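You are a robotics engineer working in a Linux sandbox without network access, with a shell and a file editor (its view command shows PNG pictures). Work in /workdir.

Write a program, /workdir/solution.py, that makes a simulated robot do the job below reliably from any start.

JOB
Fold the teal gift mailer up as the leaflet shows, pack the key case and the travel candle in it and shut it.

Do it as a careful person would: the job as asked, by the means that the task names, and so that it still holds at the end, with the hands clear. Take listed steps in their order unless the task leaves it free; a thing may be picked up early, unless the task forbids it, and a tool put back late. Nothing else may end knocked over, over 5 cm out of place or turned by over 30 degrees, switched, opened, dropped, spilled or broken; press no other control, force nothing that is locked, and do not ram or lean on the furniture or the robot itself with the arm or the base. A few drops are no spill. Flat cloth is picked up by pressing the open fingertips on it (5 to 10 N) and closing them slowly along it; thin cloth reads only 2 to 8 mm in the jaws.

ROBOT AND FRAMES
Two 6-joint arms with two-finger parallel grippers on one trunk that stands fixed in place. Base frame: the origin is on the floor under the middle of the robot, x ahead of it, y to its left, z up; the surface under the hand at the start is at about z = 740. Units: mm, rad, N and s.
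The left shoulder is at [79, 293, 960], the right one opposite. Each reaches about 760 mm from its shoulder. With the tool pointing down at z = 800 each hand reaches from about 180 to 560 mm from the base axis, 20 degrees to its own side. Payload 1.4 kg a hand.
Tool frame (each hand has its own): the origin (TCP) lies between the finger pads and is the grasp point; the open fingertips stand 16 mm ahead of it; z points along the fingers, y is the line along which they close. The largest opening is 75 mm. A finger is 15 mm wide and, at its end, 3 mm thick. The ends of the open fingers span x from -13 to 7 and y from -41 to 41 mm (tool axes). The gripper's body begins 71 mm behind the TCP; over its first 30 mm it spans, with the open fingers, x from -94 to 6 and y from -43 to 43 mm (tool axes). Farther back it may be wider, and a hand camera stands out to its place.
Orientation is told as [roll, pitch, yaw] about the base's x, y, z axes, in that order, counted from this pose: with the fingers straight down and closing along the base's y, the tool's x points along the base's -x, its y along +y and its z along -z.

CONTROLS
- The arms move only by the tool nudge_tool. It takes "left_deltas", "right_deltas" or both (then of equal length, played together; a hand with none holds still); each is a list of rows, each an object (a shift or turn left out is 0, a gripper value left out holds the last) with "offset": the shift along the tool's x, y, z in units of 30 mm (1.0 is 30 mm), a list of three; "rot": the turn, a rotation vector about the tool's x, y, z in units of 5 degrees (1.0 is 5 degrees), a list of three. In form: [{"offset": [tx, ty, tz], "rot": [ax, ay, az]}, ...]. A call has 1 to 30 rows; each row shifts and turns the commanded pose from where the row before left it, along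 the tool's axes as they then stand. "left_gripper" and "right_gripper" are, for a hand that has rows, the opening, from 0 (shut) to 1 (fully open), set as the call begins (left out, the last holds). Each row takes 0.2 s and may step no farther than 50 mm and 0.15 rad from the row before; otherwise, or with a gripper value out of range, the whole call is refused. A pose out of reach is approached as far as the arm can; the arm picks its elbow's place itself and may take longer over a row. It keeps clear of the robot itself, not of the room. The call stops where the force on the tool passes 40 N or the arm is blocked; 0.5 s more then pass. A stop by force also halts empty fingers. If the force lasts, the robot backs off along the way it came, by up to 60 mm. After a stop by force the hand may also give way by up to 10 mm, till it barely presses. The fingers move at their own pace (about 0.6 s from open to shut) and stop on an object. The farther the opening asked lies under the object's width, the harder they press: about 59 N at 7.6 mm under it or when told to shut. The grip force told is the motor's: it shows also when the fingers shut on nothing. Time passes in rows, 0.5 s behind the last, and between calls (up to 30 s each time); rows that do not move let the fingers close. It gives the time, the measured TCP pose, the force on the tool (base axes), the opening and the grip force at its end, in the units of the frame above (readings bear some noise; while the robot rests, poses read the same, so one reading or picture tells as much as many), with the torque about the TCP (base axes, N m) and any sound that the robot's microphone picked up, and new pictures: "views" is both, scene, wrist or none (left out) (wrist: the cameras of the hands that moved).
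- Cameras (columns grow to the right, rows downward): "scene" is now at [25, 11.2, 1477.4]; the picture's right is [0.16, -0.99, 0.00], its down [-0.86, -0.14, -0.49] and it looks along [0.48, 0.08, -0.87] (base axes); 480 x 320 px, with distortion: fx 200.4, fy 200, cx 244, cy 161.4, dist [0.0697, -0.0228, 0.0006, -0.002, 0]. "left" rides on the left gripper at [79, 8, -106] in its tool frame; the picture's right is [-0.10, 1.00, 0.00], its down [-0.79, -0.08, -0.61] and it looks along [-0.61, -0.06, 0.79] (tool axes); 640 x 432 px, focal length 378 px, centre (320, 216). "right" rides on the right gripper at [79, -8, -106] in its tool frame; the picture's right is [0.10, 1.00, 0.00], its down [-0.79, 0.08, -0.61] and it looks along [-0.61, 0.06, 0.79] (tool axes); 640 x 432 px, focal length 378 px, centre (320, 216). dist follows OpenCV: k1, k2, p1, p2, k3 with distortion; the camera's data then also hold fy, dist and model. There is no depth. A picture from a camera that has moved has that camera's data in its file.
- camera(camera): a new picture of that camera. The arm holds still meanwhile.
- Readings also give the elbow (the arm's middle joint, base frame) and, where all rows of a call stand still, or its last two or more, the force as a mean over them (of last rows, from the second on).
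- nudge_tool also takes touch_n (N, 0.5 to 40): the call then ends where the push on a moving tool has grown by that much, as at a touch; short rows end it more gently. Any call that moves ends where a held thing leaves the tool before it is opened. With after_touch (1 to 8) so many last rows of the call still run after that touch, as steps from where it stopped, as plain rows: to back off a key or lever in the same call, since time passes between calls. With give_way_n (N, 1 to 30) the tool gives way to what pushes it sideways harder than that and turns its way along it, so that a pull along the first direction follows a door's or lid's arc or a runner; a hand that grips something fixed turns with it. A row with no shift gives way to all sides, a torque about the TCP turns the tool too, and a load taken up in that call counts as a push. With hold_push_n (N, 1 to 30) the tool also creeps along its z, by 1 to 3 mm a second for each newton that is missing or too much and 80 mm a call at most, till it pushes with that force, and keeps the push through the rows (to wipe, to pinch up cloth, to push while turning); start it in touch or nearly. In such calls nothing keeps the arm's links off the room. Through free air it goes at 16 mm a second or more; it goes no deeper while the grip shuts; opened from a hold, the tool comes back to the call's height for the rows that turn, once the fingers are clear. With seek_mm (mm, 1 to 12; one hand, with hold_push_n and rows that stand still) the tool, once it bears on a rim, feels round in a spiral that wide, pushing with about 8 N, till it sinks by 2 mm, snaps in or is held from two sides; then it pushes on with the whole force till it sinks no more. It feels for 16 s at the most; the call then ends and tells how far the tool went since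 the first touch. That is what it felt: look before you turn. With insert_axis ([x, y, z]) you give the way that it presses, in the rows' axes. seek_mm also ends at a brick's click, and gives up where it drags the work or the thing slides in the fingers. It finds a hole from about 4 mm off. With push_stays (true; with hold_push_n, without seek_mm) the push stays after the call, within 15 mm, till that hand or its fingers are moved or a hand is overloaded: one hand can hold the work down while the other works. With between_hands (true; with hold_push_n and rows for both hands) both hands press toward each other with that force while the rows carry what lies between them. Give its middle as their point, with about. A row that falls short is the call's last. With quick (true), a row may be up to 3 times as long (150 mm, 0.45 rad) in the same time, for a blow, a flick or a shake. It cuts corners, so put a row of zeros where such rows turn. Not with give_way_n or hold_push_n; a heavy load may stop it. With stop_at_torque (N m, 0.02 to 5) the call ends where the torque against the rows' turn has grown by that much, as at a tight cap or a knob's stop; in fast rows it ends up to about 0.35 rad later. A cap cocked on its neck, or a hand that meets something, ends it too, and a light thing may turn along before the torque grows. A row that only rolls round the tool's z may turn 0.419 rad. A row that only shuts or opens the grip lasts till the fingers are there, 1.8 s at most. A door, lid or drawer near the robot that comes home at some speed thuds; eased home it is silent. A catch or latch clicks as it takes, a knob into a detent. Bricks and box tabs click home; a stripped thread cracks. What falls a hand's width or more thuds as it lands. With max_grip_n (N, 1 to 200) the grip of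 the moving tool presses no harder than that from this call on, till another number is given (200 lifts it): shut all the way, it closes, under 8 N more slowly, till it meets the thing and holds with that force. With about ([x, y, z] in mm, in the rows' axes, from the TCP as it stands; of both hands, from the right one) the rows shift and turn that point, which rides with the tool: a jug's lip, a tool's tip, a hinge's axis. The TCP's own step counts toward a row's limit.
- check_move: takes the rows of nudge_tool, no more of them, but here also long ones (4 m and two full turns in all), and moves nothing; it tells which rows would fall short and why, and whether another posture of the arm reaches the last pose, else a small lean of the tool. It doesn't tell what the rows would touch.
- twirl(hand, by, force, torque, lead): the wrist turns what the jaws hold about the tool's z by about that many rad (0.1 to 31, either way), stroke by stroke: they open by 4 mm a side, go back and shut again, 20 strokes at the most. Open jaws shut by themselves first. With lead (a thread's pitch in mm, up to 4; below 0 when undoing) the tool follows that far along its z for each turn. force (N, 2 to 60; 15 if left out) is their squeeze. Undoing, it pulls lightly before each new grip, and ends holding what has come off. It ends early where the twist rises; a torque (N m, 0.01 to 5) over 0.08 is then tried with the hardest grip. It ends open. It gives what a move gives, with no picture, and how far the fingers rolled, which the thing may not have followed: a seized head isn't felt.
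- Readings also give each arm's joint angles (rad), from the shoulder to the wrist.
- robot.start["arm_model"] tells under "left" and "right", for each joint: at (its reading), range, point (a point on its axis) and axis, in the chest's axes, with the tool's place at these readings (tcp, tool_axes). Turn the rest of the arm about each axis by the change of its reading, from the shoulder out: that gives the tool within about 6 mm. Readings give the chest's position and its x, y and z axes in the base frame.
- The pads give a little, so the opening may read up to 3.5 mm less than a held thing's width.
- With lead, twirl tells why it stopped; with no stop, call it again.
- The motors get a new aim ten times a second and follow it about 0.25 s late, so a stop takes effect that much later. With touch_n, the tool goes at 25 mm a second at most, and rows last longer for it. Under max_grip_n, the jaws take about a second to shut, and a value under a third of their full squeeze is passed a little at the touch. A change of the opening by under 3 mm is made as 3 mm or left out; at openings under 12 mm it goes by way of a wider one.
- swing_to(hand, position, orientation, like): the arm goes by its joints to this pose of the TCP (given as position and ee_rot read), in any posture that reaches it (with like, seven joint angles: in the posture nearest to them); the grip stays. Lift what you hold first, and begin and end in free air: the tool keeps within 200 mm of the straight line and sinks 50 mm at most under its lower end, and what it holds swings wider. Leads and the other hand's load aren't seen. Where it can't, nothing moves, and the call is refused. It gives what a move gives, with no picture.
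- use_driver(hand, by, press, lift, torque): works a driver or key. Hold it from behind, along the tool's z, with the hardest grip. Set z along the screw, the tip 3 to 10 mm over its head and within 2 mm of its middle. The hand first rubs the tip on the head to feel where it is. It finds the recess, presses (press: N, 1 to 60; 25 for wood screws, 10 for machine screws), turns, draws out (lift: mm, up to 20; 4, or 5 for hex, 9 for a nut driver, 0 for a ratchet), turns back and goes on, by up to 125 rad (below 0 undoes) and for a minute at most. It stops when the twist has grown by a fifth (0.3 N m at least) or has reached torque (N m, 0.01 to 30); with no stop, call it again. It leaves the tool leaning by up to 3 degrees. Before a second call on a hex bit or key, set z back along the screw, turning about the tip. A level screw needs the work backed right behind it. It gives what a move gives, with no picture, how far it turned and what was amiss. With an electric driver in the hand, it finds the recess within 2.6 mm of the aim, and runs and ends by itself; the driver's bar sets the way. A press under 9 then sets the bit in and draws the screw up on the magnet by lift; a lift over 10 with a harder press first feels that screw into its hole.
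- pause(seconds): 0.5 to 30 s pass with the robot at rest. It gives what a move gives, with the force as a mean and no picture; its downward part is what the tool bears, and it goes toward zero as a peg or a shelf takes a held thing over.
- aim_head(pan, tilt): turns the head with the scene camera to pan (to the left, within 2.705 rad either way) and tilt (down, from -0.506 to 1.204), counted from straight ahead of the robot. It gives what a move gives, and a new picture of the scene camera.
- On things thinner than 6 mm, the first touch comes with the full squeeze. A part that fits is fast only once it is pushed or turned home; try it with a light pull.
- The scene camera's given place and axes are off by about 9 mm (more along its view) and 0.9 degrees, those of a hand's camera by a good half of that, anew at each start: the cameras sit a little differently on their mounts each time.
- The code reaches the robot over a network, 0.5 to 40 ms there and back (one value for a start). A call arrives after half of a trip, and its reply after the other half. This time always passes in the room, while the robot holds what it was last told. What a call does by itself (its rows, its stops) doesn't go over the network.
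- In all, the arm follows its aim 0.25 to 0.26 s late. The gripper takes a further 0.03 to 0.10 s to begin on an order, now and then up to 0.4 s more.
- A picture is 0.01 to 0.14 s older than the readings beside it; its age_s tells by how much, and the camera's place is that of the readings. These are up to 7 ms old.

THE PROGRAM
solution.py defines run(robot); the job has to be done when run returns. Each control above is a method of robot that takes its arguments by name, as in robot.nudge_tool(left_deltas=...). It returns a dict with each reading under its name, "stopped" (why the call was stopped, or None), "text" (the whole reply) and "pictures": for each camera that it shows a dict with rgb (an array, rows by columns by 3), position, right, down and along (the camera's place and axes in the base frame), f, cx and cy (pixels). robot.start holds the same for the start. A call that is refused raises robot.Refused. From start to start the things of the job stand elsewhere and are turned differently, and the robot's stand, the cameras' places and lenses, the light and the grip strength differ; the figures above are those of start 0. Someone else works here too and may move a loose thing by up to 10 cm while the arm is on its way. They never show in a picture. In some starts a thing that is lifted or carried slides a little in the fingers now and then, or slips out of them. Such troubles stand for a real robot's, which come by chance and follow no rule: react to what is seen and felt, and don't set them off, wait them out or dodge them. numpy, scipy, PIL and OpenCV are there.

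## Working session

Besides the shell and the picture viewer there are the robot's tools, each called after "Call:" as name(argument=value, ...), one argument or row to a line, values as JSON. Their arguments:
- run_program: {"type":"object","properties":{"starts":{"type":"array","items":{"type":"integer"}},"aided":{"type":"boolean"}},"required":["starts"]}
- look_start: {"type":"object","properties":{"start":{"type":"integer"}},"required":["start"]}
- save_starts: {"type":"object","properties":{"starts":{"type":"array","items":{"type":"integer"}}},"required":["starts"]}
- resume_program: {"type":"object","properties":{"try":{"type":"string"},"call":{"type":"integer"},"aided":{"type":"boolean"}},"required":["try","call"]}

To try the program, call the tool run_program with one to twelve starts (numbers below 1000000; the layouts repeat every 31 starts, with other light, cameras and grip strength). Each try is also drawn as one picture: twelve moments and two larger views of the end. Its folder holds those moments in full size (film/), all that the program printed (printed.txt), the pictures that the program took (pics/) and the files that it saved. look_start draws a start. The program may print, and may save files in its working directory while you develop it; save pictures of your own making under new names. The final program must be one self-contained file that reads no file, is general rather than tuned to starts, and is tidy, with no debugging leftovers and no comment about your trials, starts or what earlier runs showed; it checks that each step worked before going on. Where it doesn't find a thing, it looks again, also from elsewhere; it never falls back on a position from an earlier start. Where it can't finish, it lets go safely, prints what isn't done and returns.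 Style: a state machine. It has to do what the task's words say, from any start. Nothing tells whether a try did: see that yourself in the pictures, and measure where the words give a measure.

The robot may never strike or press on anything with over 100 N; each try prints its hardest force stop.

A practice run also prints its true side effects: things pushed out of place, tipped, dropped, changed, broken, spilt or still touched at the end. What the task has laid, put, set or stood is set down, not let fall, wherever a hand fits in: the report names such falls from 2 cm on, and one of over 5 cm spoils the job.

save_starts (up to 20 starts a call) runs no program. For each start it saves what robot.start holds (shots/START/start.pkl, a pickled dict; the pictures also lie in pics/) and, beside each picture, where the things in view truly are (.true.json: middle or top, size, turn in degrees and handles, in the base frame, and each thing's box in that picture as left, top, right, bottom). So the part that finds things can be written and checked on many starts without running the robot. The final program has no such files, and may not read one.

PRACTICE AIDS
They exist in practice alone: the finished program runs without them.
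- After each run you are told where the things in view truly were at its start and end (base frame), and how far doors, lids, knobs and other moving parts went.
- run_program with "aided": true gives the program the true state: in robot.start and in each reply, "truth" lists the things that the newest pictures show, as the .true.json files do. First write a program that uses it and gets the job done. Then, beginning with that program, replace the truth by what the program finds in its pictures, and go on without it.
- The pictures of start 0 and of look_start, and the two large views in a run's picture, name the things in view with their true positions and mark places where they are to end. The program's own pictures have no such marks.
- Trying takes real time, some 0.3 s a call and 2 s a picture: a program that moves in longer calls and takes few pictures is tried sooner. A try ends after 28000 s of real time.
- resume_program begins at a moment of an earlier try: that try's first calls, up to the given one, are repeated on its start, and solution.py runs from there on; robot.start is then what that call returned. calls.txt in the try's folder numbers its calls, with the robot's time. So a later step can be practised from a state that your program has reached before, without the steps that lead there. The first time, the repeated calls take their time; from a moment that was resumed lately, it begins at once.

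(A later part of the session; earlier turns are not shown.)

```bash
cd /workdir; ls dev; cat dev/mk.sh; cat dev/x.py; cat dev/lib_job.py
```

```text
dbg.py
dry.py
lay.py
lib_arm.py
lib_geom.py
lib_job.py
lib_see.py
mk.sh
old
show.py
x.py
zoom.py
#!/bin/bash
# mk.sh exp.py : library + debug + experiment -> solution.py
cd /workdir; cat dev/lib_geom.py dev/lib_see.py $(ls dev/lib_fit.py 2>/dev/null) dev/lib_arm.py $(ls dev/lib_job.py 2>/dev/null) dev/dbg.py $1 > solution.py; python3 -m py_compile solution.py
def experiment(j):
    j.restore('034_start29', 32); j.bias = vec(3.6, 0.5, 0.2); j.locate()
    holder = j.lid_arm(); arm = j.other(holder); site, u, opening, edge = j.site(arm), -42, 30, 110; corner = (-6.7, opening / 2)
    j.play(j.press(holder.path(0), u, 85, 0, 14, 10), j.over_edge(arm.path(opening), u, 110, opening))
    j.body.settle(arm); j.body.look(arm); j.body.look()
    def rep(n): j.trace(n, site.tip(corner), site.tip((6.5, opening / 2))[1:], arm.felt() @ site.axes, TRUTH['back wall']['now'], TRUTH['front wall']['now'], TRUTH['front wall']['centre'][2], j.site(holder).tip())
    rep('over')
    j.play(arm.path().to(site.goal(u, edge + 4, 0.5, -14, 0, 12, corner, (0, 0, -2)), step=2)); rep('down')
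    j.play(arm.path().to(site.goal(u, edge, 0.5, -14, 0, 12, corner, (0, -5, -2)), step=1)); rep('pushed')
    for inward, z, yaw, lean, roll, push in ((0, 4, -14, 0, 12, 4.5), (0, 8, -14, 0, 12, 4.5), (0.2, 10, -14, 11, 13, 4.5), (0.4, 12, -14, 22, 14, 4.5), (0.9, 13.5, -3, 22, 22, 4), (1.4, 15, 8, 22, 30, 3.5), (8, 15, 0, 15, 40, 1.5)):
        j.play(arm.path().to(site.goal(u, edge - inward, z, yaw, lean, roll, corner, (0, -push, 0)), step=2.5, turn_step=2.5)); rep((z, yaw, lean))


# ---------------------------------------------------------------- the job

HOLD = (0, 0, -20)
OVERFOLD = 135


def crease_moment(angle, length):
    """About what it takes to fold a fresh crease this far, in N mm."""
    return length * np.interp(angle, (0, 20, 40, 90, 135), (0, 1.3, 1.7, 1.2, 0.9))


def tangent(angle, size):
    """A push along a rising fold's way, as (u, w, z)."""
    return (0, *polar(size, angle + 90))


class Job:
    def __init__(self, robot):
        self.body = Body(robot)
        self.left, self.right = self.arms = self.body.arms
        self.play = self.body.play
        self.place = None
        self.angles = dict.fromkeys(CREASES, 0.0)

    # ------------------------------------------------------------ common moves

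    def site(self, arm):
        """The arm's frame at the middle of the floor, square to the mailer."""
        return Site(arm, self.place, wrap(self.place[2], 90))

    def lid_arm(self):
        """The arm on the lid's side while the lid points sideways."""
        return self.left if abs(wrap(self.place[2])) < 90 else self.right

    def other(self, arm):
        return self.right if arm is self.left else self.left

    def press(self, path, u, w, *turned, clear=12):
        """Adds to the path: comes down on the card from above and holds it."""
        site = self.site(path.arm)
        return path.to(site.goal(u, w, clear, *turned)).to(site.goal(u, w, 3, *turned), step=6).push(HOLD)

    def lift_off(self, arm, height=12):
        return arm.path().push(NO_PUSH).shift((0, 0, height), step=12)

    def over_edge(self, path, u, edge, opening):
        corner = (-6.7, opening / 2)
        site = self.site(path.arm)
        return path.to(site.goal(u, edge + 5, 25, -14, 0, 12, corner)).to(site.goal(u, edge + 5, 5, -14, 0, 12, corner), step=10)

    def get_under(self, arm, u, edge, opening):
        """Brings the outer finger under the flat card's edge. One corner of the fingertip pushes on the edge
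        and lifts it by friction; the hand then rocks about that corner till the other one is underneath."""
        site, corner = self.site(arm), (-6.7, opening / 2)
        self.body.settle(arm)
        self.play(arm.path().to(site.goal(u, edge + 4, 0.5, -14, 0, 12, corner, (0, 0, -2)), step=2)
                  .to(site.goal(u, edge, 0.5, -14, 0, 12, corner, (0, -5, -2)), step=1))
        self.trace('pushed', site.tip(corner))
        path = arm.path()
        for inward, z, yaw, lean, roll, push in ((0, 8, -14, 0, 12, 4.5), (0.4, 12, -14, 22, 14, 4.5), (1.4, 15, 8, 22, 30, 3.5),
                                                 (8, 15, 0, 15, 40, 1.5)):
            path.to(site.goal(u, edge - inward, z, yaw, lean, roll, corner, (0, -push, 0)), step=2.5, turn_step=2.5)
        self.play(path)
        self.trace('under', site.tip(corner))

    # ------------------------------------------------------------ steps

    def raise_front(self):
        holder = self.lid_arm()
        arm = self.other(holder)
        site, u, opening = self.site(arm), -42, 30
        self.play(self.press(holder.path(0), u, 85, 0, 14, 10), self.over_edge(arm.path(opening), u, 110, opening))
        self.get_under(arm, u, 110, opening)

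        def on_wall(angle, push=0.0):
            return site.goal(u, *(polar(46, angle) + (51.5, 1.3)), 0, 15, 42, (0, opening / 2), tangent(angle, push))

        self.play(self.press(self.lift_off(holder, 14), u, 35, 0, 14, 25, clear=17), arm.path().to(on_wall(8), step=3))
        self.trace('held')
        self.play(arm.path().to(*(on_wall(a, crease_moment(a, 170) / 46) for a in np.linspace(15, OVERFOLD, 16)), step=9))
        self.angles['front'] = 75
        self.trace('over', site.tip((0, opening / 2)))
        self.body.pause(10)
        self.play(arm.path().to(*(on_wall(a) for a in np.linspace(OVERFOLD - 10, 55, 8)), step=9).shift(site.axes @ (0, 15, 40)))
        self.trace('free')

    def raise_back(self):
        arm = self.lid_arm()
        holder = self.other(arm)
        site, u, opening = self.site(arm), -25, 40
        self.play(self.lift_off(arm, 30).to(site.goal(u, 262, 30, -14, 0, 12)), holder.path(0).shift((0, 0, 50)))
        self.play(self.press(holder.path().to(self.site(holder).goal(u, -20, 100, 0, 14, 10)), u, -20, 0, 14, 10),
                  self.over_edge(arm.path(opening), u, 262.4, opening))
        self.get_under(arm, u, 262.4, opening)

        def on_lid(angle, push=0.0):
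            return site.goal(u, *(polar(192, angle) + (51.5, 1.3)), 0, 15, 45, (0, opening / 2), tangent(angle, push))

        self.play(self.press(self.lift_off(holder, 25).to(self.site(holder).goal(-100, 0, 30, -45, 14, 0)), -138, 0, -90, 14, -33),
                  arm.path().to(on_lid(4), step=4))
        self.trace('held')
        self.play(arm.path().to(*(on_lid(a, 1.0) for a in np.linspace(8, OVERFOLD + 5, 24)), step=24))
        self.angles['back'] = 73
        self.trace('over', site.tip((0, opening / 2)))
        self.body.pause(15)
        self.play(arm.path().to(*(on_lid(a) for a in np.linspace(OVERFOLD - 2, 64, 12)), step=24).shift(site.axes @ (0, 10, 50)))
        self.trace('free')

    def face_front(self):
        """Takes the front wall between the fingers and turns the mailer till that wall faces the robot."""
        arm = self.lid_arm()
        holder, start = self.other(arm), self.place.copy()
        self.play(self.lift_off(holder, 25).to(Site(holder).goal(300, 330, 100, -20)))
        site = self.site(arm)
        self.play(arm.path(40).to(site.goal(-30, 60, 235, 0, 15, 45), site.goal(-30, -58, 200, 0, 15, 35), site.goal(-30, -58, 70))
                  .to(site.goal(-30, -57, 28), step=14))
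        self.play(arm.path(0).to(site.goal(-30, -51.5, 28), step=1.5), max_grip_n=20)
        self.trace('pinched', arm.width)
        end = vec(*FRONT_ON, start[2] + wrap(-90 - start[2]))
        self.play(arm.path().to(*(Site(arm, p, site.heading + p[2] - start[2]).goal(-30, -51.5, 30)
                                  for p in np.linspace(start, end, 19)[1:]), step=15))
        self.place = end
        self.play(arm.path(40).wait(2).shift((0, 0, 70), step=18))
        self.trace('turned')


FRONT_ON = (380, 0)
```

```bash
cd /workdir; cat dev/lib_arm.py; cat dev/dbg.py
```

```text
# ---------------------------------------------------------------- moving

class Failure(Exception):
    """A step did not work out."""


JOINT_LAG = np.radians([0.25, 0.7, 0.55, 0.35, 0.3, 0.35])    # how far friction keeps a joint behind its aim
JOINT_STIFFNESS = vec(80, 80, 80, 10, 10, 10) * 1000            # N mm a rad
NO_PUSH = np.zeros(3)


class Arm:
    """One arm: its readings, its calibration and the aim that it was last given."""

    def __init__(self, name, reply):
        self.name, self.side = name, SIDE[name]
        self.err = ERROR_MEAN.copy()
        self.mount = vec(79.47, 7.72 * self.side, -105.76), MOUNT_AXES[name]
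        self.way = np.zeros(6)
        self.lead = np.array([-JOINT_LAG, JOINT_LAG])
        self.update(reply)
        self.sent, self.q_goal = self.read, self.q
        self.goal = (*self.pose(), NO_PUSH)

    def update(self, reply):
        n = self.name
        self.read = vec(*reply[n + '_position']), Rotation.from_euler('xyz', reply[n + '_ee_rot']).as_matrix() @ DOWN
        self.q = arm_ik(n, *self.read)
        self.width, self.force = reply[n + '_width'], vec(*reply[n + '_contact_force'])

    def pose(self):
        return true_pose(self.name, self.q, self.way, self.err)

    def tip(self):
        p, R = self.pose()
        return p + TIP * R[:, 2]

    def path(self, grip=None):
        return Path(self, grip)

    def camera_pose(self, q, way, err=None):
        p, R = true_pose(self.name, q, way, self.err if err is None else err)
        return p + R @ self.mount[0], R @ self.mount[1]

    def joints_for(self, pose):
        """The joint readings at which the tool truly has this pose."""
        p, R = pose[:2]
        for _ in range(3):
            at = true_pose(self.name, arm_ik(self.name, p, R), 0.0, self.err)
            p, R = p + pose[0] - at[0], pose[1] @ at[1].T @ R
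        return arm_ik(self.name, p, R)

    def reaches(self, poses, margin=0.05):
        joints = np.array([self.joints_for(pose) for pose in poses])
        return bool((joints > JOINT_LOW + margin).all() and (joints < JOINT_HIGH - margin).all())

    def jacobian(self, q):
        """How the fingertips move with each joint."""
        tips = [p + TIP * R[:, 2] for p, R in (arm_chain(self.name, q + 1e-4 * e)[-1] for e in np.eye(7, 6))]
        return (np.array(tips[:6]) - tips[6]) / 1e-4

    def lead_now(self):
        return (self.lead[0] * (1 - self.way) + self.lead[1] * (1 + self.way)) / 2 + BACKLASH * self.way

    def felt(self):
        """The force with which the fingertips push, from how far the joints lie behind their aims."""
        torque = (arm_ik(self.name, *self.sent) - self.q - self.lead.mean(0)) * JOINT_STIFFNESS
        doubt = JOINT_LAG * JOINT_STIFFNESS
        return np.linalg.lstsq(self.jacobian(self.q) / doubt[:, None], torque / doubt, rcond=None)[0]

    def aim(self, goal):
        """The pose to command next, so that the tool truly has the goal's pose and push."""
        q, push = self.joints_for(goal), goal[2]
        self.way = np.clip(self.way + (q - self.q_goal) / 0.004, -1, 1)
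        self.goal, self.q_goal = goal, q
        strain = self.jacobian(q) @ push / JOINT_STIFFNESS if push.any() else 0.0
        return arm_chain(self.name, q + self.lead_now() + strain)[-1]

    def row(self, aim):
        (p, R), self.sent = self.sent, aim
        return {'offset': (R.T @ (aim[0] - p) / 30).tolist(), 'rot': (turn_of(R.T @ aim[1]) / 5).tolist()}

    def learn_lag(self):
        """Corrects the lead of each joint that has come to rest off its goal in free air."""
        miss = self.q_goal + BACKLASH * self.way - self.q
        for j in np.flatnonzero(np.abs(miss) > 0.0006):
            if abs(self.way[j]) > 0.5:
                k = int(self.way[j] > 0)
                self.lead[k, j] = np.clip(self.lead[k, j] + miss[j], *np.sort((2 * k - 1) * vec(-1, 3.5) * JOINT_LAG[j]))
            self.way[j] = np.sign(miss[j])


def rows_between(a, b, step, turn_step):
    n = max(np.linalg.norm(b[0] - a[0]) / step, np.linalg.norm(turn_of(a[1].T @ b[1])) / turn_step)
    return max(1, int(np.ceil(n - 1e-6)))


class Path:
    """The goals (position, axes, push) of one arm, one a row, and the opening for its gripper."""

    def __init__(self, arm, grip):
        self.arm, self.grip, self.goals, self.end = arm, grip, [], arm.goal

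    def to(self, *goals, step=36.0, turn_step=6.5):
        for goal in goals:
            n = max(rows_between(self.end, goal, step, turn_step), int(np.ceil(np.linalg.norm(goal[2] - self.end[2]) / 5)))
            self.goals += [blend(self.end, goal, (k + 1) / n) for k in range(n)]
            self.end = goal
        return self

    def shift(self, by, step=36.0):
        """Goes on by this much in the base frame, without pushing."""
        return self.to((self.end[0] + by, self.end[1], NO_PUSH), step=step)

    def push(self, force):
        return self.to((*self.end[:2], vec(*force)))

    def wait(self, rows):
        self.goals += [self.end] * rows
        return self


class Site:
    """A frame on the table for one arm: u runs ahead, w out to the arm's own side and z up."""

    def __init__(self, arm, origin=(0, 0), heading=0.0):
        self.arm, self.heading = arm, heading
        self.origin, self.axes = vec(*origin[:2], TABLE), rot_z(heading) * (1, arm.side, 1)

    def goal(self, u, w, z, yaw=0.0, lean=0.0, roll=0.0, at=(0, 0), push=(0, 0, 0)):
        """The goal that has the fingertips' point at (toward the camera, outward) at this place.
        With yaw the hand's back turns outward, with roll the fingers point inward, with lean to its back."""
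        s = self.arm.side
        R = rot_z(self.heading + s * yaw) @ rot_x(-s * roll) @ rot_y(-lean) @ DOWN
        return self.origin + self.axes @ vec(u, w, z) - R @ vec(at[0], s * at[1], TIP), R, self.axes @ vec(*push)

    def of(self, point):
        return (point - self.origin) @ self.axes

    def tip(self, at=(0, 0)):
        p, R = self.arm.pose()
        return self.of(p + R @ vec(at[0], self.arm.side * at[1], TIP))


class Body:
    """Both arms and the cameras."""

    def __init__(self, robot):
        self.robot = robot
        self.left, self.right = Arm('left', robot.start), Arm('right', robot.start)
        self.arms = (self.left, self.right)
        self.reply = robot.start

    def note(self, reply):
        self.reply = reply
        for arm in self.arms:
            arm.update(reply)
        return reply

    def play(self, *paths, **options):
        """Moves the arms along their paths together."""
        for path in paths:
            path.wait(max(1, *(len(p.goals) for p in paths)) - len(path.goals))
            if not path.arm.reaches(path.goals, 0.0):
                raise Failure('the %s hand does not reach %s' % (path.arm.name, np.round(path.end[0])))
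        arms = [path.arm for path in paths]
        rows = []
        for goals in zip(*(path.goals for path in paths)):
            legs = [(arm.sent, arm.aim(goal)) for arm, goal in zip(arms, goals)]
            n = max(rows_between(a, b, 48, 8.3) for a, b in legs)
            rows += [[arm.row(blend(a, b, (k + 1) / n)) for arm, (a, b) in zip(arms, legs)] for k in range(n)]
        grips = {path.arm.name + '_gripper': float(np.clip(path.grip / 75.0, 0, 1)) for path in paths if path.grip is not None}
        for first in range(0, len(rows), 30):
            call = {arm.name + '_deltas': list(own) for arm, own in zip(arms, zip(*rows[first:first + 30]))}
            reply = self.note(self.robot.nudge_tool(**call, **grips, **options))
            if reply['stopped'] or 'out of reach' in reply['text']:
                raise Failure('stopped: %s %s' % (reply['stopped'], [l for l in reply['text'].split('\n') if 'reach' in l]))

    def settle(self, *arms, within=0.7, tries=3):
        """Corrects the aims till the tools, free of contact, rest at their goals."""
        for _ in range(tries):
            arms = [arm for arm in arms if np.linalg.norm(arm.tip() - arm.goal[0] - TIP * arm.goal[1][:, 2]) > within]
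            if not arms:
                break
            for arm in arms:
                arm.learn_lag()
            self.play(*(arm.path() for arm in arms))

    def pause(self, seconds):
        self.note(self.robot.pause(seconds=seconds))

    def look(self, arm=None):
        name = arm.name if arm else 'scene'
        return View(self.robot.camera(camera=name)['pictures'][name], arm)


# ---------------------------------------------------------------- calibration

def calibrate(sightings, place, guess):
    """Fits both arms' errors and the blank's place to the camera poses seen over the flat blank."""
    arms = list({view.arm: 0 for view, _ in sightings})
    n = len(ERROR_MEAN)
    weights = [np.linalg.cholesky(np.linalg.inv(np.linalg.inv(info + 1e-3 * np.eye(6)) * 2
                                                + np.diag(vec(0.4, 0.4, 0.4, 0.12, 0.12, 0.12) ** 2))).T
               for _, (_, _, info) in sightings]

    def residual(x):
        origin, axes = box_frame(x[:3])
        errs = {arm: x[3 + n * k:3 + n * (k + 1)] for k, arm in enumerate(arms)}
        r = [(x[:3] - guess) / (25, 25, 4)] + [(e - ERROR_MEAN) / ERROR_SPREAD for e in errs.values()]
        for (view, (pos, R, _)), weight in zip(sightings, weights):
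            p, A = view.arm.camera_pose(view.q, view.way, errs[view.arm])
            r.append(weight @ np.r_[axes.T @ (p - origin) - pos, turn_of(axes.T @ A @ R.T)])
        return np.concatenate(r)

    fit = least_squares(residual, np.concatenate([place] + [arm.err for arm in arms]), loss='soft_l1', f_scale=3, max_nfev=8)
    for k, arm in enumerate(arms):
        arm.err = fit.x[3 + n * k:3 + n * (k + 1)]
        arm.goal = (*true_pose(arm.name, arm.q_goal, 0.0, arm.err), arm.goal[2])
    return fit.x[:3], fit.fun[3 + n * len(arms):].reshape(-1, 6)


# ---------------------------------------------------------------- development only
import pickle, os, copy
np.set_printoptions(precision=1, suppress=True, linewidth=170)
LOG = []; PICS = []; TRUTH = {}
NAMES = {'front wall': 'front', 'back wall': 'back', 'lid': 'lid', 'tuck flap': 'tuck'}
for _w, _s in (('left', -1), ('right', 1)):
    NAMES.update({f'{_w} {a}': (b, _s) for a, b in (('outer wall', 'outer'), ('wall top', 'top'), ('inner wall', 'inner'), ('front ear', 'front ear'), ('back ear', 'back ear'), ('lid wing', 'wing'))})
def short(c): return c[:2] if isinstance(c, str) else ''.join(w[0] for w in c[0].split()) + 'LR'[c[1] > 0]
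DUMMY = {h + k: v for h in SIDE for k, v in (('_position', (330, 300 * SIDE[h], 900)), ('_ee_rot', (0, 0, 0)), ('_width', 0), ('_contact_force', (0, 0, 0)))}
class Spy:
    def __init__(s, robot):
        s.r = robot; s.start = dict(DUMMY, **robot.start); s.Refused = robot.Refused; s.n = 0; s.body = s.job = None; s.time = 0; s.eat(robot.start)
    def eat(s, r):
        s.time = r.get('time', s.time)
        for t in r.get('truth') or []: TRUTH[t['name'].replace('teal gift mailer', '').strip()] = dict(t, n=s.n)
        for l in r.get('text', '').split('\n'):
            if s.n and ('sound' in l or 'heard' in l or 'click' in l or 'thud' in l): print('   SOUND', s.n + OFFSET[0], l[:150])
    def __getattr__(s, name):
        def call(**kw):
            r = getattr(s.r, name)(**kw); s.n += 1; s.eat(r)
            e = dict(n=s.n + OFFSET[0], name=name, reply={k: v for k, v in r.items() if k != 'pictures'})
            if s.body: e['arms'] = {a.name: dict(sent=a.sent, goal=a.goal, way=a.way.copy(), lead=a.lead.copy(), err=a.err.copy(), mount=a.mount, q=a.q, width=a.width) for a in s.body.arms}
            if s.job: e['job'] = copy.deepcopy({k: v for k, v in s.job.__dict__.items() if k not in ('body', 'left', 'right', 'arms', 'play', 'spy') and not callable(v)})
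            e['kw'] = kw; LOG.append(e)
            for c, p in (r.get('pictures') or {}).items(): PICS.append(dict(p, cam=c, log=len(LOG) - 1, n=s.n))
            return r
        return call
def true_angles(since=-1): return {c: TRUTH[n]['now'] for n, c in NAMES.items() if n in TRUTH and TRUTH[n]['n'] > since}
def true_place(n):
    t = TRUTH['']; P = [(0, 0)]; Q = [t['centre'][:2]]
    for name, c in NAMES.items():
        if name in TRUTH and TRUTH[name]['n'] == t['n'] and PANELS[c][0] == 'floor': P.append(PANELS[c][1][:2]); Q.append(TRUTH[name]['pivot'][:2])
    P, Q = np.array(P, float), np.array(Q, float)
    return least_squares(lambda x: np.r_[(P @ rot_z(x[2])[:2, :2].T + x[:2] - Q).ravel(), x[2] - t['yaw']], vec(*t['centre'][:2], t['yaw'])).x
def dump(): pickle.dump((LOG, PICS), open('log.pkl', 'wb'))
OFFSET = [0]
class Dev(Job):
    quiet = False
    def __init__(s, robot):
        s.spy = Spy(robot); Job.__init__(s, s.spy); s.spy.body = s.body; s.spy.job = s; s.bias = np.zeros(3)
    def trace(s, label, *more):
        if s.quiet: return
        a = true_angles(s.spy.n - 1); t = TRUTH.get('', {})
        print(f'{s.spy.n + OFFSET[0]} {s.spy.time:.0f}s', label, *more, ' '.join(f'{short(c)}={v:.0f}' for c, v in a.items() if abs(v) > 1.6), '|', *((true_place(0), t['tilt'] or '') if t.get('n') == s.spy.n else ()))
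    def locate(s, *a, **k):
        s.body.look(); s.place = true_place(0) + s.bias; s.angles.update(true_angles(s.spy.n - 1))
    def checkpoint(s, name): print('CHECKPOINT', name, 'call', s.spy.n + OFFSET[0])
    def restore(s, run, call):
        log = pickle.load(open(f'/workdir/runs/{run}/log.pkl', 'rb'))[0]; e = [e for e in log if e['n'] == call][0]; OFFSET[0] = call
        s.__dict__.update(e.get('job', {}))
        for a in s.arms:
            a.__dict__.update(e['arms'][a.name]); a.q_goal = a.joints_for(a.goal)
            a.update([x for x in log if x['n'] <= call and 'left_position' in x['reply']][-1]['reply'])
    def quick_cal(s):
        body = s.body
        body.play(*(a.path().to(Site(a).goal(330, 440, 140)) for a in body.arms))
        guess, _ = search_blank(body.look(), (430, -30), 260, np.arange(-180, 180, 5)); place = guess
        for a in body.arms: a.mount = fit_mount(a.name, [body.look(a)])
        S = []
        for a in body.arms:
            for k, (dx, dy, z, yaw, lean, roll) in enumerate([(-20, 70, 130, 50, 5, 0), (20, 20, 70, 20, 15, 20), (0, 30, 60, 90, 0, -10), (-10, -20, 90, 70, 25, 10), (-50, 60, 50, 0, 0, -10), (0, 30, 80, 100, 15, 15)]):
                body.play(a.path().to(Site(a, place).goal(dx - 20, dy, z, -yaw, lean, roll)))
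                v = body.look(a)
                pl = search_blank(v, place, 40, place[2] + np.arange(-12, 13, 2))[0] if k == 0 else place
                r = camera_over_blank(v, pl)
                if r: S.append((v, r)); place, res = calibrate(S, place, guess)
                else: print('no fit', a.name, k)
            body.play(a.path().to(Site(a).goal(330, 300, 140)))
        body.look(); s.place = place; s.bias = place - true_place(0); s.bias[2] = wrap(s.bias[2]); print('place', place, 'bias', s.bias, 'res', res.std(0))
def run(robot):
    job = Dev(robot)
    try: experiment(job)
    except Failure as e: print('FAIL', e)
    finally: dump()
```

```bash
cd /workdir; cat dev/lib_geom.py; cat dev/dry.py; cat /tmp/t.py
```

```text
import numpy as np
import cv2
from scipy.ndimage import map_coordinates
from scipy.optimize import least_squares
from scipy.spatial.transform import Rotation

# ---------------------------------------------------------------- geometry
# Lengths are in mm and angles in degrees, joint angles of the arms in rad.

TABLE = 740.0
SIDE = {'left': 1, 'right': -1}
DOWN = np.diag([-1.0, 1.0, -1.0])


def vec(*a):
    return np.array(a, float)


def unit(v):
    return v / (np.linalg.norm(v, axis=-1, keepdims=True) + 1e-12)


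def turn(v):
    """Rotation matrix of a rotation vector in degrees."""
    return cv2.Rodrigues(np.radians(np.asarray(v, float)))[0]


def turn_of(R):
    return np.degrees(Rotation.from_matrix(R).as_rotvec())


def rot_x(a):
    return turn((a, 0, 0))


def rot_y(a):
    return turn((0, a, 0))


def rot_z(a):
    return turn((0, 0, a))


def wrap(a, period=360.0):
    return (a + period / 2) % period - period / 2


def blend(a, b, t):
    """The pose (and push, if any) that lies the share t of the way from a to b."""
    return (a[0] + (b[0] - a[0]) * t, a[1] @ turn(turn_of(a[1].T @ b[1]) * t),
            *(x + (y - x) * t for x, y in zip(a[2:], b[2:])))


def polar(r, a):
    return vec(r * np.cos(np.radians(a)), r * np.sin(np.radians(a)))


# ---------------------------------------------------------------- arm kinematics

JOINT_LOW = vec(-2.583, -1.535, 0.45, -1.535, 0.035, -2.059)
JOINT_HIGH = vec(3.019, 2.059, 3.054, 1.535, 3.106, 2.059)


def arm_ik(hand, p, R):
    s = SIDE[hand]
    wrist = p - 44 * R[:, 0] - 166.3 * R[:, 2] - vec(60, 300 * s, 960)
    swing = np.arctan2(wrist[1], wrist[0])
    out = vec(np.cos(swing), np.sin(swing), 0)
    z = R[:, 2]
    lean = np.arcsin(np.clip(z[1] * out[0] - z[0] * out[1], -1, 1))
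    pitch = np.arctan2(-z[2], z @ out)
    r, e = wrist @ out - 20 - 74 * np.cos(pitch), wrist[2] + 74 * np.sin(pitch)
    upper, fore, d = 264.0, np.hypot(245, 60), np.hypot(r, e)
    d = min(d, upper + fore - 0.01)
    q2 = np.pi / 2 - np.arctan2(e, r) - np.arccos((upper ** 2 + d ** 2 - fore ** 2) / (2 * upper * d))
    q3 = np.pi - np.arccos((upper ** 2 + fore ** 2 - d ** 2) / (2 * upper * fore)) + np.arctan2(60, 245)
    x0 = -np.sin(pitch) * out - vec(0, 0, np.cos(pitch))
    roll = np.arctan2(np.cross(x0, R[:, 0]) @ z, x0 @ R[:, 0])
    return vec(-s * swing, q2, q3, pitch - q2 - q3 + np.pi / 2, np.pi / 2 + s * lean, -s * roll)


def arm_chain(hand, q, longer=(0, 0, 0)):
    """Shoulder, elbow, wrist, wrist centre and the tool pose at these joint angles."""
    s, a = SIDE[hand], np.degrees(q)
    R = rot_z(-s * a[0])
    shoulder = vec(60, 300 * s, 960) + 20 * R[:, 0]
    R = R @ rot_y(a[1])
    elbow = shoulder + (264 + longer[0]) * R[:, 2]
    R = R @ rot_y(a[2] - 90)
    wrist = elbow + R @ vec(245 + longer[1], 0, 60)
    R = R @ rot_y(a[3] - 90)
    centre = wrist - (74 + longer[2]) * R[:, 2]
    R = R @ rot_x(s * (a[4] - 90)) @ rot_z(s * a[5]) @ DOWN
    return shoulder, elbow, wrist, centre, (centre + R @ vec(44, 0, 166.3), R)


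def reach_margin(hand, p, R):
    q = arm_ik(hand, p, R)
    return float(np.minimum(q - JOINT_LOW, JOINT_HIGH - q).min())


# What separates the read pose from the true one: joint offsets, flex under gravity, link lengths,
# shift and tilt of the arm's foot, shift and turn of the hand. Usual values and their spread:
ERROR_MEAN = np.r_[np.zeros(6), 0.4, -0.5, 1.1, np.zeros(14)]
ERROR_SPREAD = np.r_[0.7, 0.8, 1.0, 2.0, 1.5, 4.0, 0.4, 0.8, 0.4, 1, 1, 0.5, 5, 4, 3, 0.4, 0.4, 0.8, 0.8, 1.2, 0.5, 0.5, 0.3]
BACKLASH = np.radians([0.13, 0.04, 0.03, 0.07, 0.08, 0.05])


def true_pose(hand, q, way, err):
    """The tool's true pose at the read joint angles q, which were reached going this way."""
    q = q + np.radians(err[:6]) - BACKLASH * way
    fore = q[1] + q[2] - np.pi / 2
    load = np.cumsum([0.25 * np.cos(fore + q[3]), 0.6 * np.cos(fore), 0.9 * np.sin(q[1])])
    q[1:4] += np.radians(err[6:9] * vec(load[2], load[1], 4 * load[0]))
    p, R = arm_chain(hand, q, err[9:12])[-1]
    foot, tilt = vec(60, 300 * SIDE[hand], 960), turn((err[15], err[16], 0))
    return foot + tilt @ (p + R @ err[17:20] - foot) + err[12:15], tilt @ R @ turn(err[20:23])


# ---------------------------------------------------------------- the hand

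TIP = 14.6
FINGER_EDGE = np.array([(8.7, 20.2, -48.8), (8.6, 19.1, -46), (8.7, 6.1, -14.9), (6.5, 2.5, TIP),
                        (6.5, 0, TIP), (-6.7, 0, TIP), (-34, 0, -25)])
MOUNT_AXES = {'left': np.array([[-0.0973, -0.7871, -0.6091], [0.9953, -0.0769, -0.0597], [0, -0.612, 0.7909]]),
              'right': np.array([[0.0973, -0.7871, -0.6091], [0.9953, 0.0769, 0.0597], [0, -0.612, 0.7909]])}


def hand_hulls(width):
    """Convex parts of the hand in its tool frame: two pieces a finger, body, wrist and camera."""
    def layer(x0, x1, thick, z):
        return [(x, y, z) for x in (x0, x1) for y in (0, thick)]

    tip, knee, root = layer(-6.7, 6.5, 2.5, TIP), layer(-30, 8.7, 6.1, -15), layer(-80, 9, 21, -49)
    parts = [(np.array(piece) + (0, width / 2, 0)) * (1, s, 1) for s in (1, -1) for piece in (tip + knee, knee + root)]
    half = max(43.0, width / 2 + 22)
    for xs, ys, zs in (((-94, 9), (-half, half), (-49, -62)), ((-94, 6), (-43, 43), (-62, -101)),
                       ((-76, -12), (-32, 32), (-101, -200)), ((62, 100), (-24, 24), (-98, -135))):
        parts.append(np.array([(x, y, z) for x in xs for y in ys for z in zs], float))
    return parts


# ---------------------------------------------------------------- the mailer
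# Its frame: origin on the table under the middle of the floor, x to its right wall, y to its lid.

CARD = 2.6


def mirrored(half):
    return half + [(-x, y) for x, y in half[::-1] if x]


def make_panels():
    """name: (parent, a point of the crease, its axis, outline). The outlines lie in the flat blank."""
    notch = [(10.5 * np.sin(a), -110 + 10.5 * np.cos(a)) for a in np.radians([0, 30, 60, 90])]
    corner = [(49.9 + 22 * np.cos(a), 240.4 + 22 * np.sin(a)) for a in np.radians([0, 22, 45, 68, 90])]
    panels = {
        'floor': (None, (0, 0), (1, 0), mirrored([(88.2, -51.5), (88.2, 51.5)])),
        'front': ('floor', (0, -51.5), (-1, 0), mirrored(notch + [(85, -110), (85, -51.5)])),
        'back': ('floor', (0, 51.5), (1, 0), mirrored([(85, 51.5), (85, 110.4)])),
        'lid': ('back', (0, 110.4), (1, 0), mirrored([(76.9, 110.4), (76.9, 210.3)])),
        'tuck': ('lid', (0, 210.3), (1, 0), mirrored([(71.9, 210.3)] + corner))}
    ear = [(85, 54.8), (128.5, 54.8), (131.8, 58), (131.8, 92.3), (107, 106.6), (85, 108.1)]
    wing = [(76.9, 113), (84, 113.8), (92, 117.2), (104, 126), (114, 137), (126.3, 155), (126.3, 185.7), (76.9, 203.3)]
    for s in (1, -1):
        for name, parent, x, outline in (
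                ('outer', 'floor', 88.2, [(88.2, -52.6), (147.4, -52.6), (147.4, 52.6), (88.2, 52.6)]),
                ('top', ('outer', s), 147.4, [(147.4, -48.6), (154.1, -48.3), (154.1, 48.3), (147.4, 48.6)]),
                ('inner', ('top', s), 154.1, [(154.1, -48.3), (210.4, -45.5), (210.4, 45.5), (154.1, 48.3)]),
                ('front ear', 'front', 85, [(x, -y) for x, y in ear[::-1]]),
                ('back ear', 'back', 85, ear),
                ('wing', 'lid', 76.9, wing)):
            panels[name, s] = (parent, (s * x, 0), (0, -s), [(s * a, b) for a, b in outline[::s]])
    return {n: (parent, vec(*at, CARD / 2), vec(*axis, 0), np.array(outline, float))
            for n, (parent, at, axis, outline) in panels.items()}


PANELS = make_panels()
CREASES = list(PANELS)[1:]


def panel_frames(angles):
    """For each panel the turn and shift that take it from the flat blank to its folded place."""
    frames = {'floor': (np.eye(3), np.zeros(3))}
    for name in CREASES:
        parent, at, axis, _ = PANELS[name]
        (R, t), fold = frames[parent], turn(axis * angles[name])
        frames[name] = R @ fold, t + R @ (at - fold @ at)
    return frames


def box_frame(place):
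    return vec(place[0], place[1], TABLE), rot_z(place[2])
# offline dry run: perfect arms, prints reach margins and clearances for each play()
import sys,pickle
src=''.join(open('/workdir/dev/'+f).read() for f in ('lib_geom.py','lib_see.py','lib_fit.py','lib_arm.py','lib_job.py') if __import__('os').path.exists('/workdir/dev/'+f))
exec(src)
from scipy.spatial import ConvexHull
np.set_printoptions(precision=1,suppress=True,linewidth=170)
def short(c): return c[:2] if isinstance(c, str) else ''.join(w[0] for w in c[0].split()) + 'LR'[c[1] > 0]
PTS={}
for n,(pa,at,ax,ol) in PANELS.items():
    g=np.stack(np.meshgrid(np.arange(ol[:,0].min(),ol[:,0].max(),6),np.arange(ol[:,1].min(),ol[:,1].max(),6)),-1).reshape(-1,2)
    g=[p for p in g if cv2.pointPolygonTest(ol.astype('f4'),tuple(map(float,p)),False)>0]
    for a,b in zip(ol,np.roll(ol,-1,0)): g+=list(np.linspace(a,b,int(np.linalg.norm(b-a)/2.5)+2))
    PTS[n]=np.c_[np.array(g),np.full(len(g),1.3)]
HC={}
def hulls(w):
    w=round(w)
    if w not in HC:
        H=hand_hulls(w);pts=[]
        for h in H:
            c=ConvexHull(h)
            for s in c.simplices:
                for a,b in((0,1),(1,2),(0,2)):pts+=list(np.linspace(h[s[a]],h[s[b]],6))
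        HC[w]=[ConvexHull(h).equations for h in H],np.unique(np.round(pts),axis=0)
    return HC[w]
PART=['tip','fing','tip','fing','rail','body','wrist','cam']
def gap(goal,w,pts):
    l=(pts-goal[0])@goal[1];d=[(l@e[:,:3].T+e[:,3]).max(1).min() for e in hulls(w)[0]];k=int(np.argmin(d));return d[k],PART[k]
def world_pts(place,angles):
    o,A=box_frame(place);return {n:(PTS[n]@R.T+t)@A.T+o for n,(R,t) in panel_frames(angles).items()}
class Fake:
    def __init__(s):
        s.start=pickle.load(open('/workdir/shots/3/start.pkl','rb'))
class Dry(Job):
    verbose=True
    def __init__(s,place,**angles):
        Job.__init__(s,Fake());s.place=vec(*place);s.play=s.body.play=s.fake_play;s.body.settle=lambda*a,**k:None;s.t=0;s.body.pause=s.fake_pause;s.body.look=lambda*a:None
        for a in s.arms:a.goal=Site(a).goal(330,300,140);a.q=a.joints_for(a.goal)
    def fake_pause(s,t):s.t+=t
    def trace(s,label,*m):
        if s.verbose:print('--',label,round(s.t))
    def locate(s,*a,**k):pass
    def fake_play(s,*paths,**o):
        n=max(1,*(len(p.goals) for p in paths));s.t+=0.2*n+0.5*np.ceil(n/30);W=world_pts(s.place,s.angles);out=[]
        for p in paths:
            p.wait(n-len(p.goals))
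            if p.grip is not None:p.arm.width=max(p.grip,0)
        G={a:[a.goal]*n for a in s.arms};G.update({p.arm:p.goals for p in paths})
        for p in paths:
            a=p.arm;Q=np.array([a.joints_for(g) for g in p.goals]);m=np.minimum(Q-JOINT_LOW,JOINT_HIGH-Q);k,j=np.unravel_index(m.argmin(),m.shape)
            t=f'{a.name[0].upper()}'
            if m.min()<0.15:t+=f' JOINT{j+1} {m.min():.2f}@{k}'
            wx=min((g[0]-44*g[1][:,0]-166.3*g[1][:,2])[0] for g in p.goals)
            if wx<205:t+=f' WRISTX {wx:.0f}'
            low=min(((hulls(a.width)[1][hulls(a.width)[1][:,2]<-20]@g[1].T+g[0])[:,2].min()-TABLE) for g in p.goals)
            if low<22:t+=f' low {low:.0f}'
            for name,pts in W.items():
                if np.ptp(pts[:,2])<3 and pts[:,2].max()<TABLE+4:continue
                d=[gap(g,a.width,pts) for g in p.goals];k=int(np.argmin([x[0] for x in d]))
                if d[k][0]<9:t+=f' {short(name)}:{d[k][1]} {d[k][0]-1.3:.0f}@{k}'
            out.append(t)
        d=[min(gap(l,s.left.width,hulls(s.right.width)[1]@r[1].T+r[0])[0],gap(r,s.right.width,hulls(s.left.width)[1]@l[1].T+l[0])[0]) for l,r in zip(G[s.left],G[s.right])]
        wr=min(np.linalg.norm((l[0]-44*l[1][:,0]-166.3*l[1][:,2])-(r[0]-44*r[1][:,0]-166.3*r[1][:,2])) for l,r in zip(G[s.left],G[s.right]))
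        if min(d)<70 or wr<170:out.append(f'HANDS {min(d):.0f}@{np.argmin(d)} wr {wr:.0f}')
        for p in paths:p.arm.goal=p.end;p.arm.q=p.arm.q_goal=p.arm.joints_for(p.end)
        if s.verbose:print(f'   n={n}',' | '.join(out))
exec(open('/workdir/dev/dry.py').read())
j=Dry((445,20,0));j.raise_front();j.raise_back();j.face_front()
```

```bash
cd /workdir; sed -i "s/restore('034_start29', 32)/restore('034_start29', 31)/" dev/x.py; dev/mk.sh dev/x.py; tail -15 runs/034_start29/calls.txt; cat runs/034_start29/printed.txt
```

```text
36 53.1 s nudge_tool
37 59.7 s nudge_tool
38 63.5 s nudge_tool
39 67.2 s nudge_tool
40 77.7 s pause
41 80.3 s nudge_tool
42 80.3 s camera
43 83.7 s nudge_tool
44 87.0 s nudge_tool
45 87.7 s nudge_tool
46 88.5 s nudge_tool
47 89.2 s nudge_tool
48 91.1 s nudge_tool
49 97.8 s nudge_tool
50 104.4 s nudge_tool
place [443.6   5.6   9. ] res [0.6 0.4 0.6 0.4 0.4 0.5]
[440.    5.1   8.8]
36 53s pushed [-40.2 108.3   0.8]  | [440.    5.1   8.8] 
37 60s under [-41.5  98.9  17. ]  | [440.    5.1   8.8] 
38 64s held  | [440.    5.    8.7] 
39 67s over [-50.9  17.5  28.1]  | [440.    4.8   8.9] 
41 80s free  | [440.    4.8   8.9] 
CHECKPOINT front call 42
48 91s pushed [-25.5 261.    1.2]  | [440.8   4.    9. ] 
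49 98s under [-26.3 257.5  12.2] ba=3 li=2 | [441.    4.    9.1] 
FAIL stopped: None ["right hand out of reach, approached as far as the arm can: row 30 (row 30: the arm would meet the robot's body; short by 24.0 mm and 0.087 rad)"]
```

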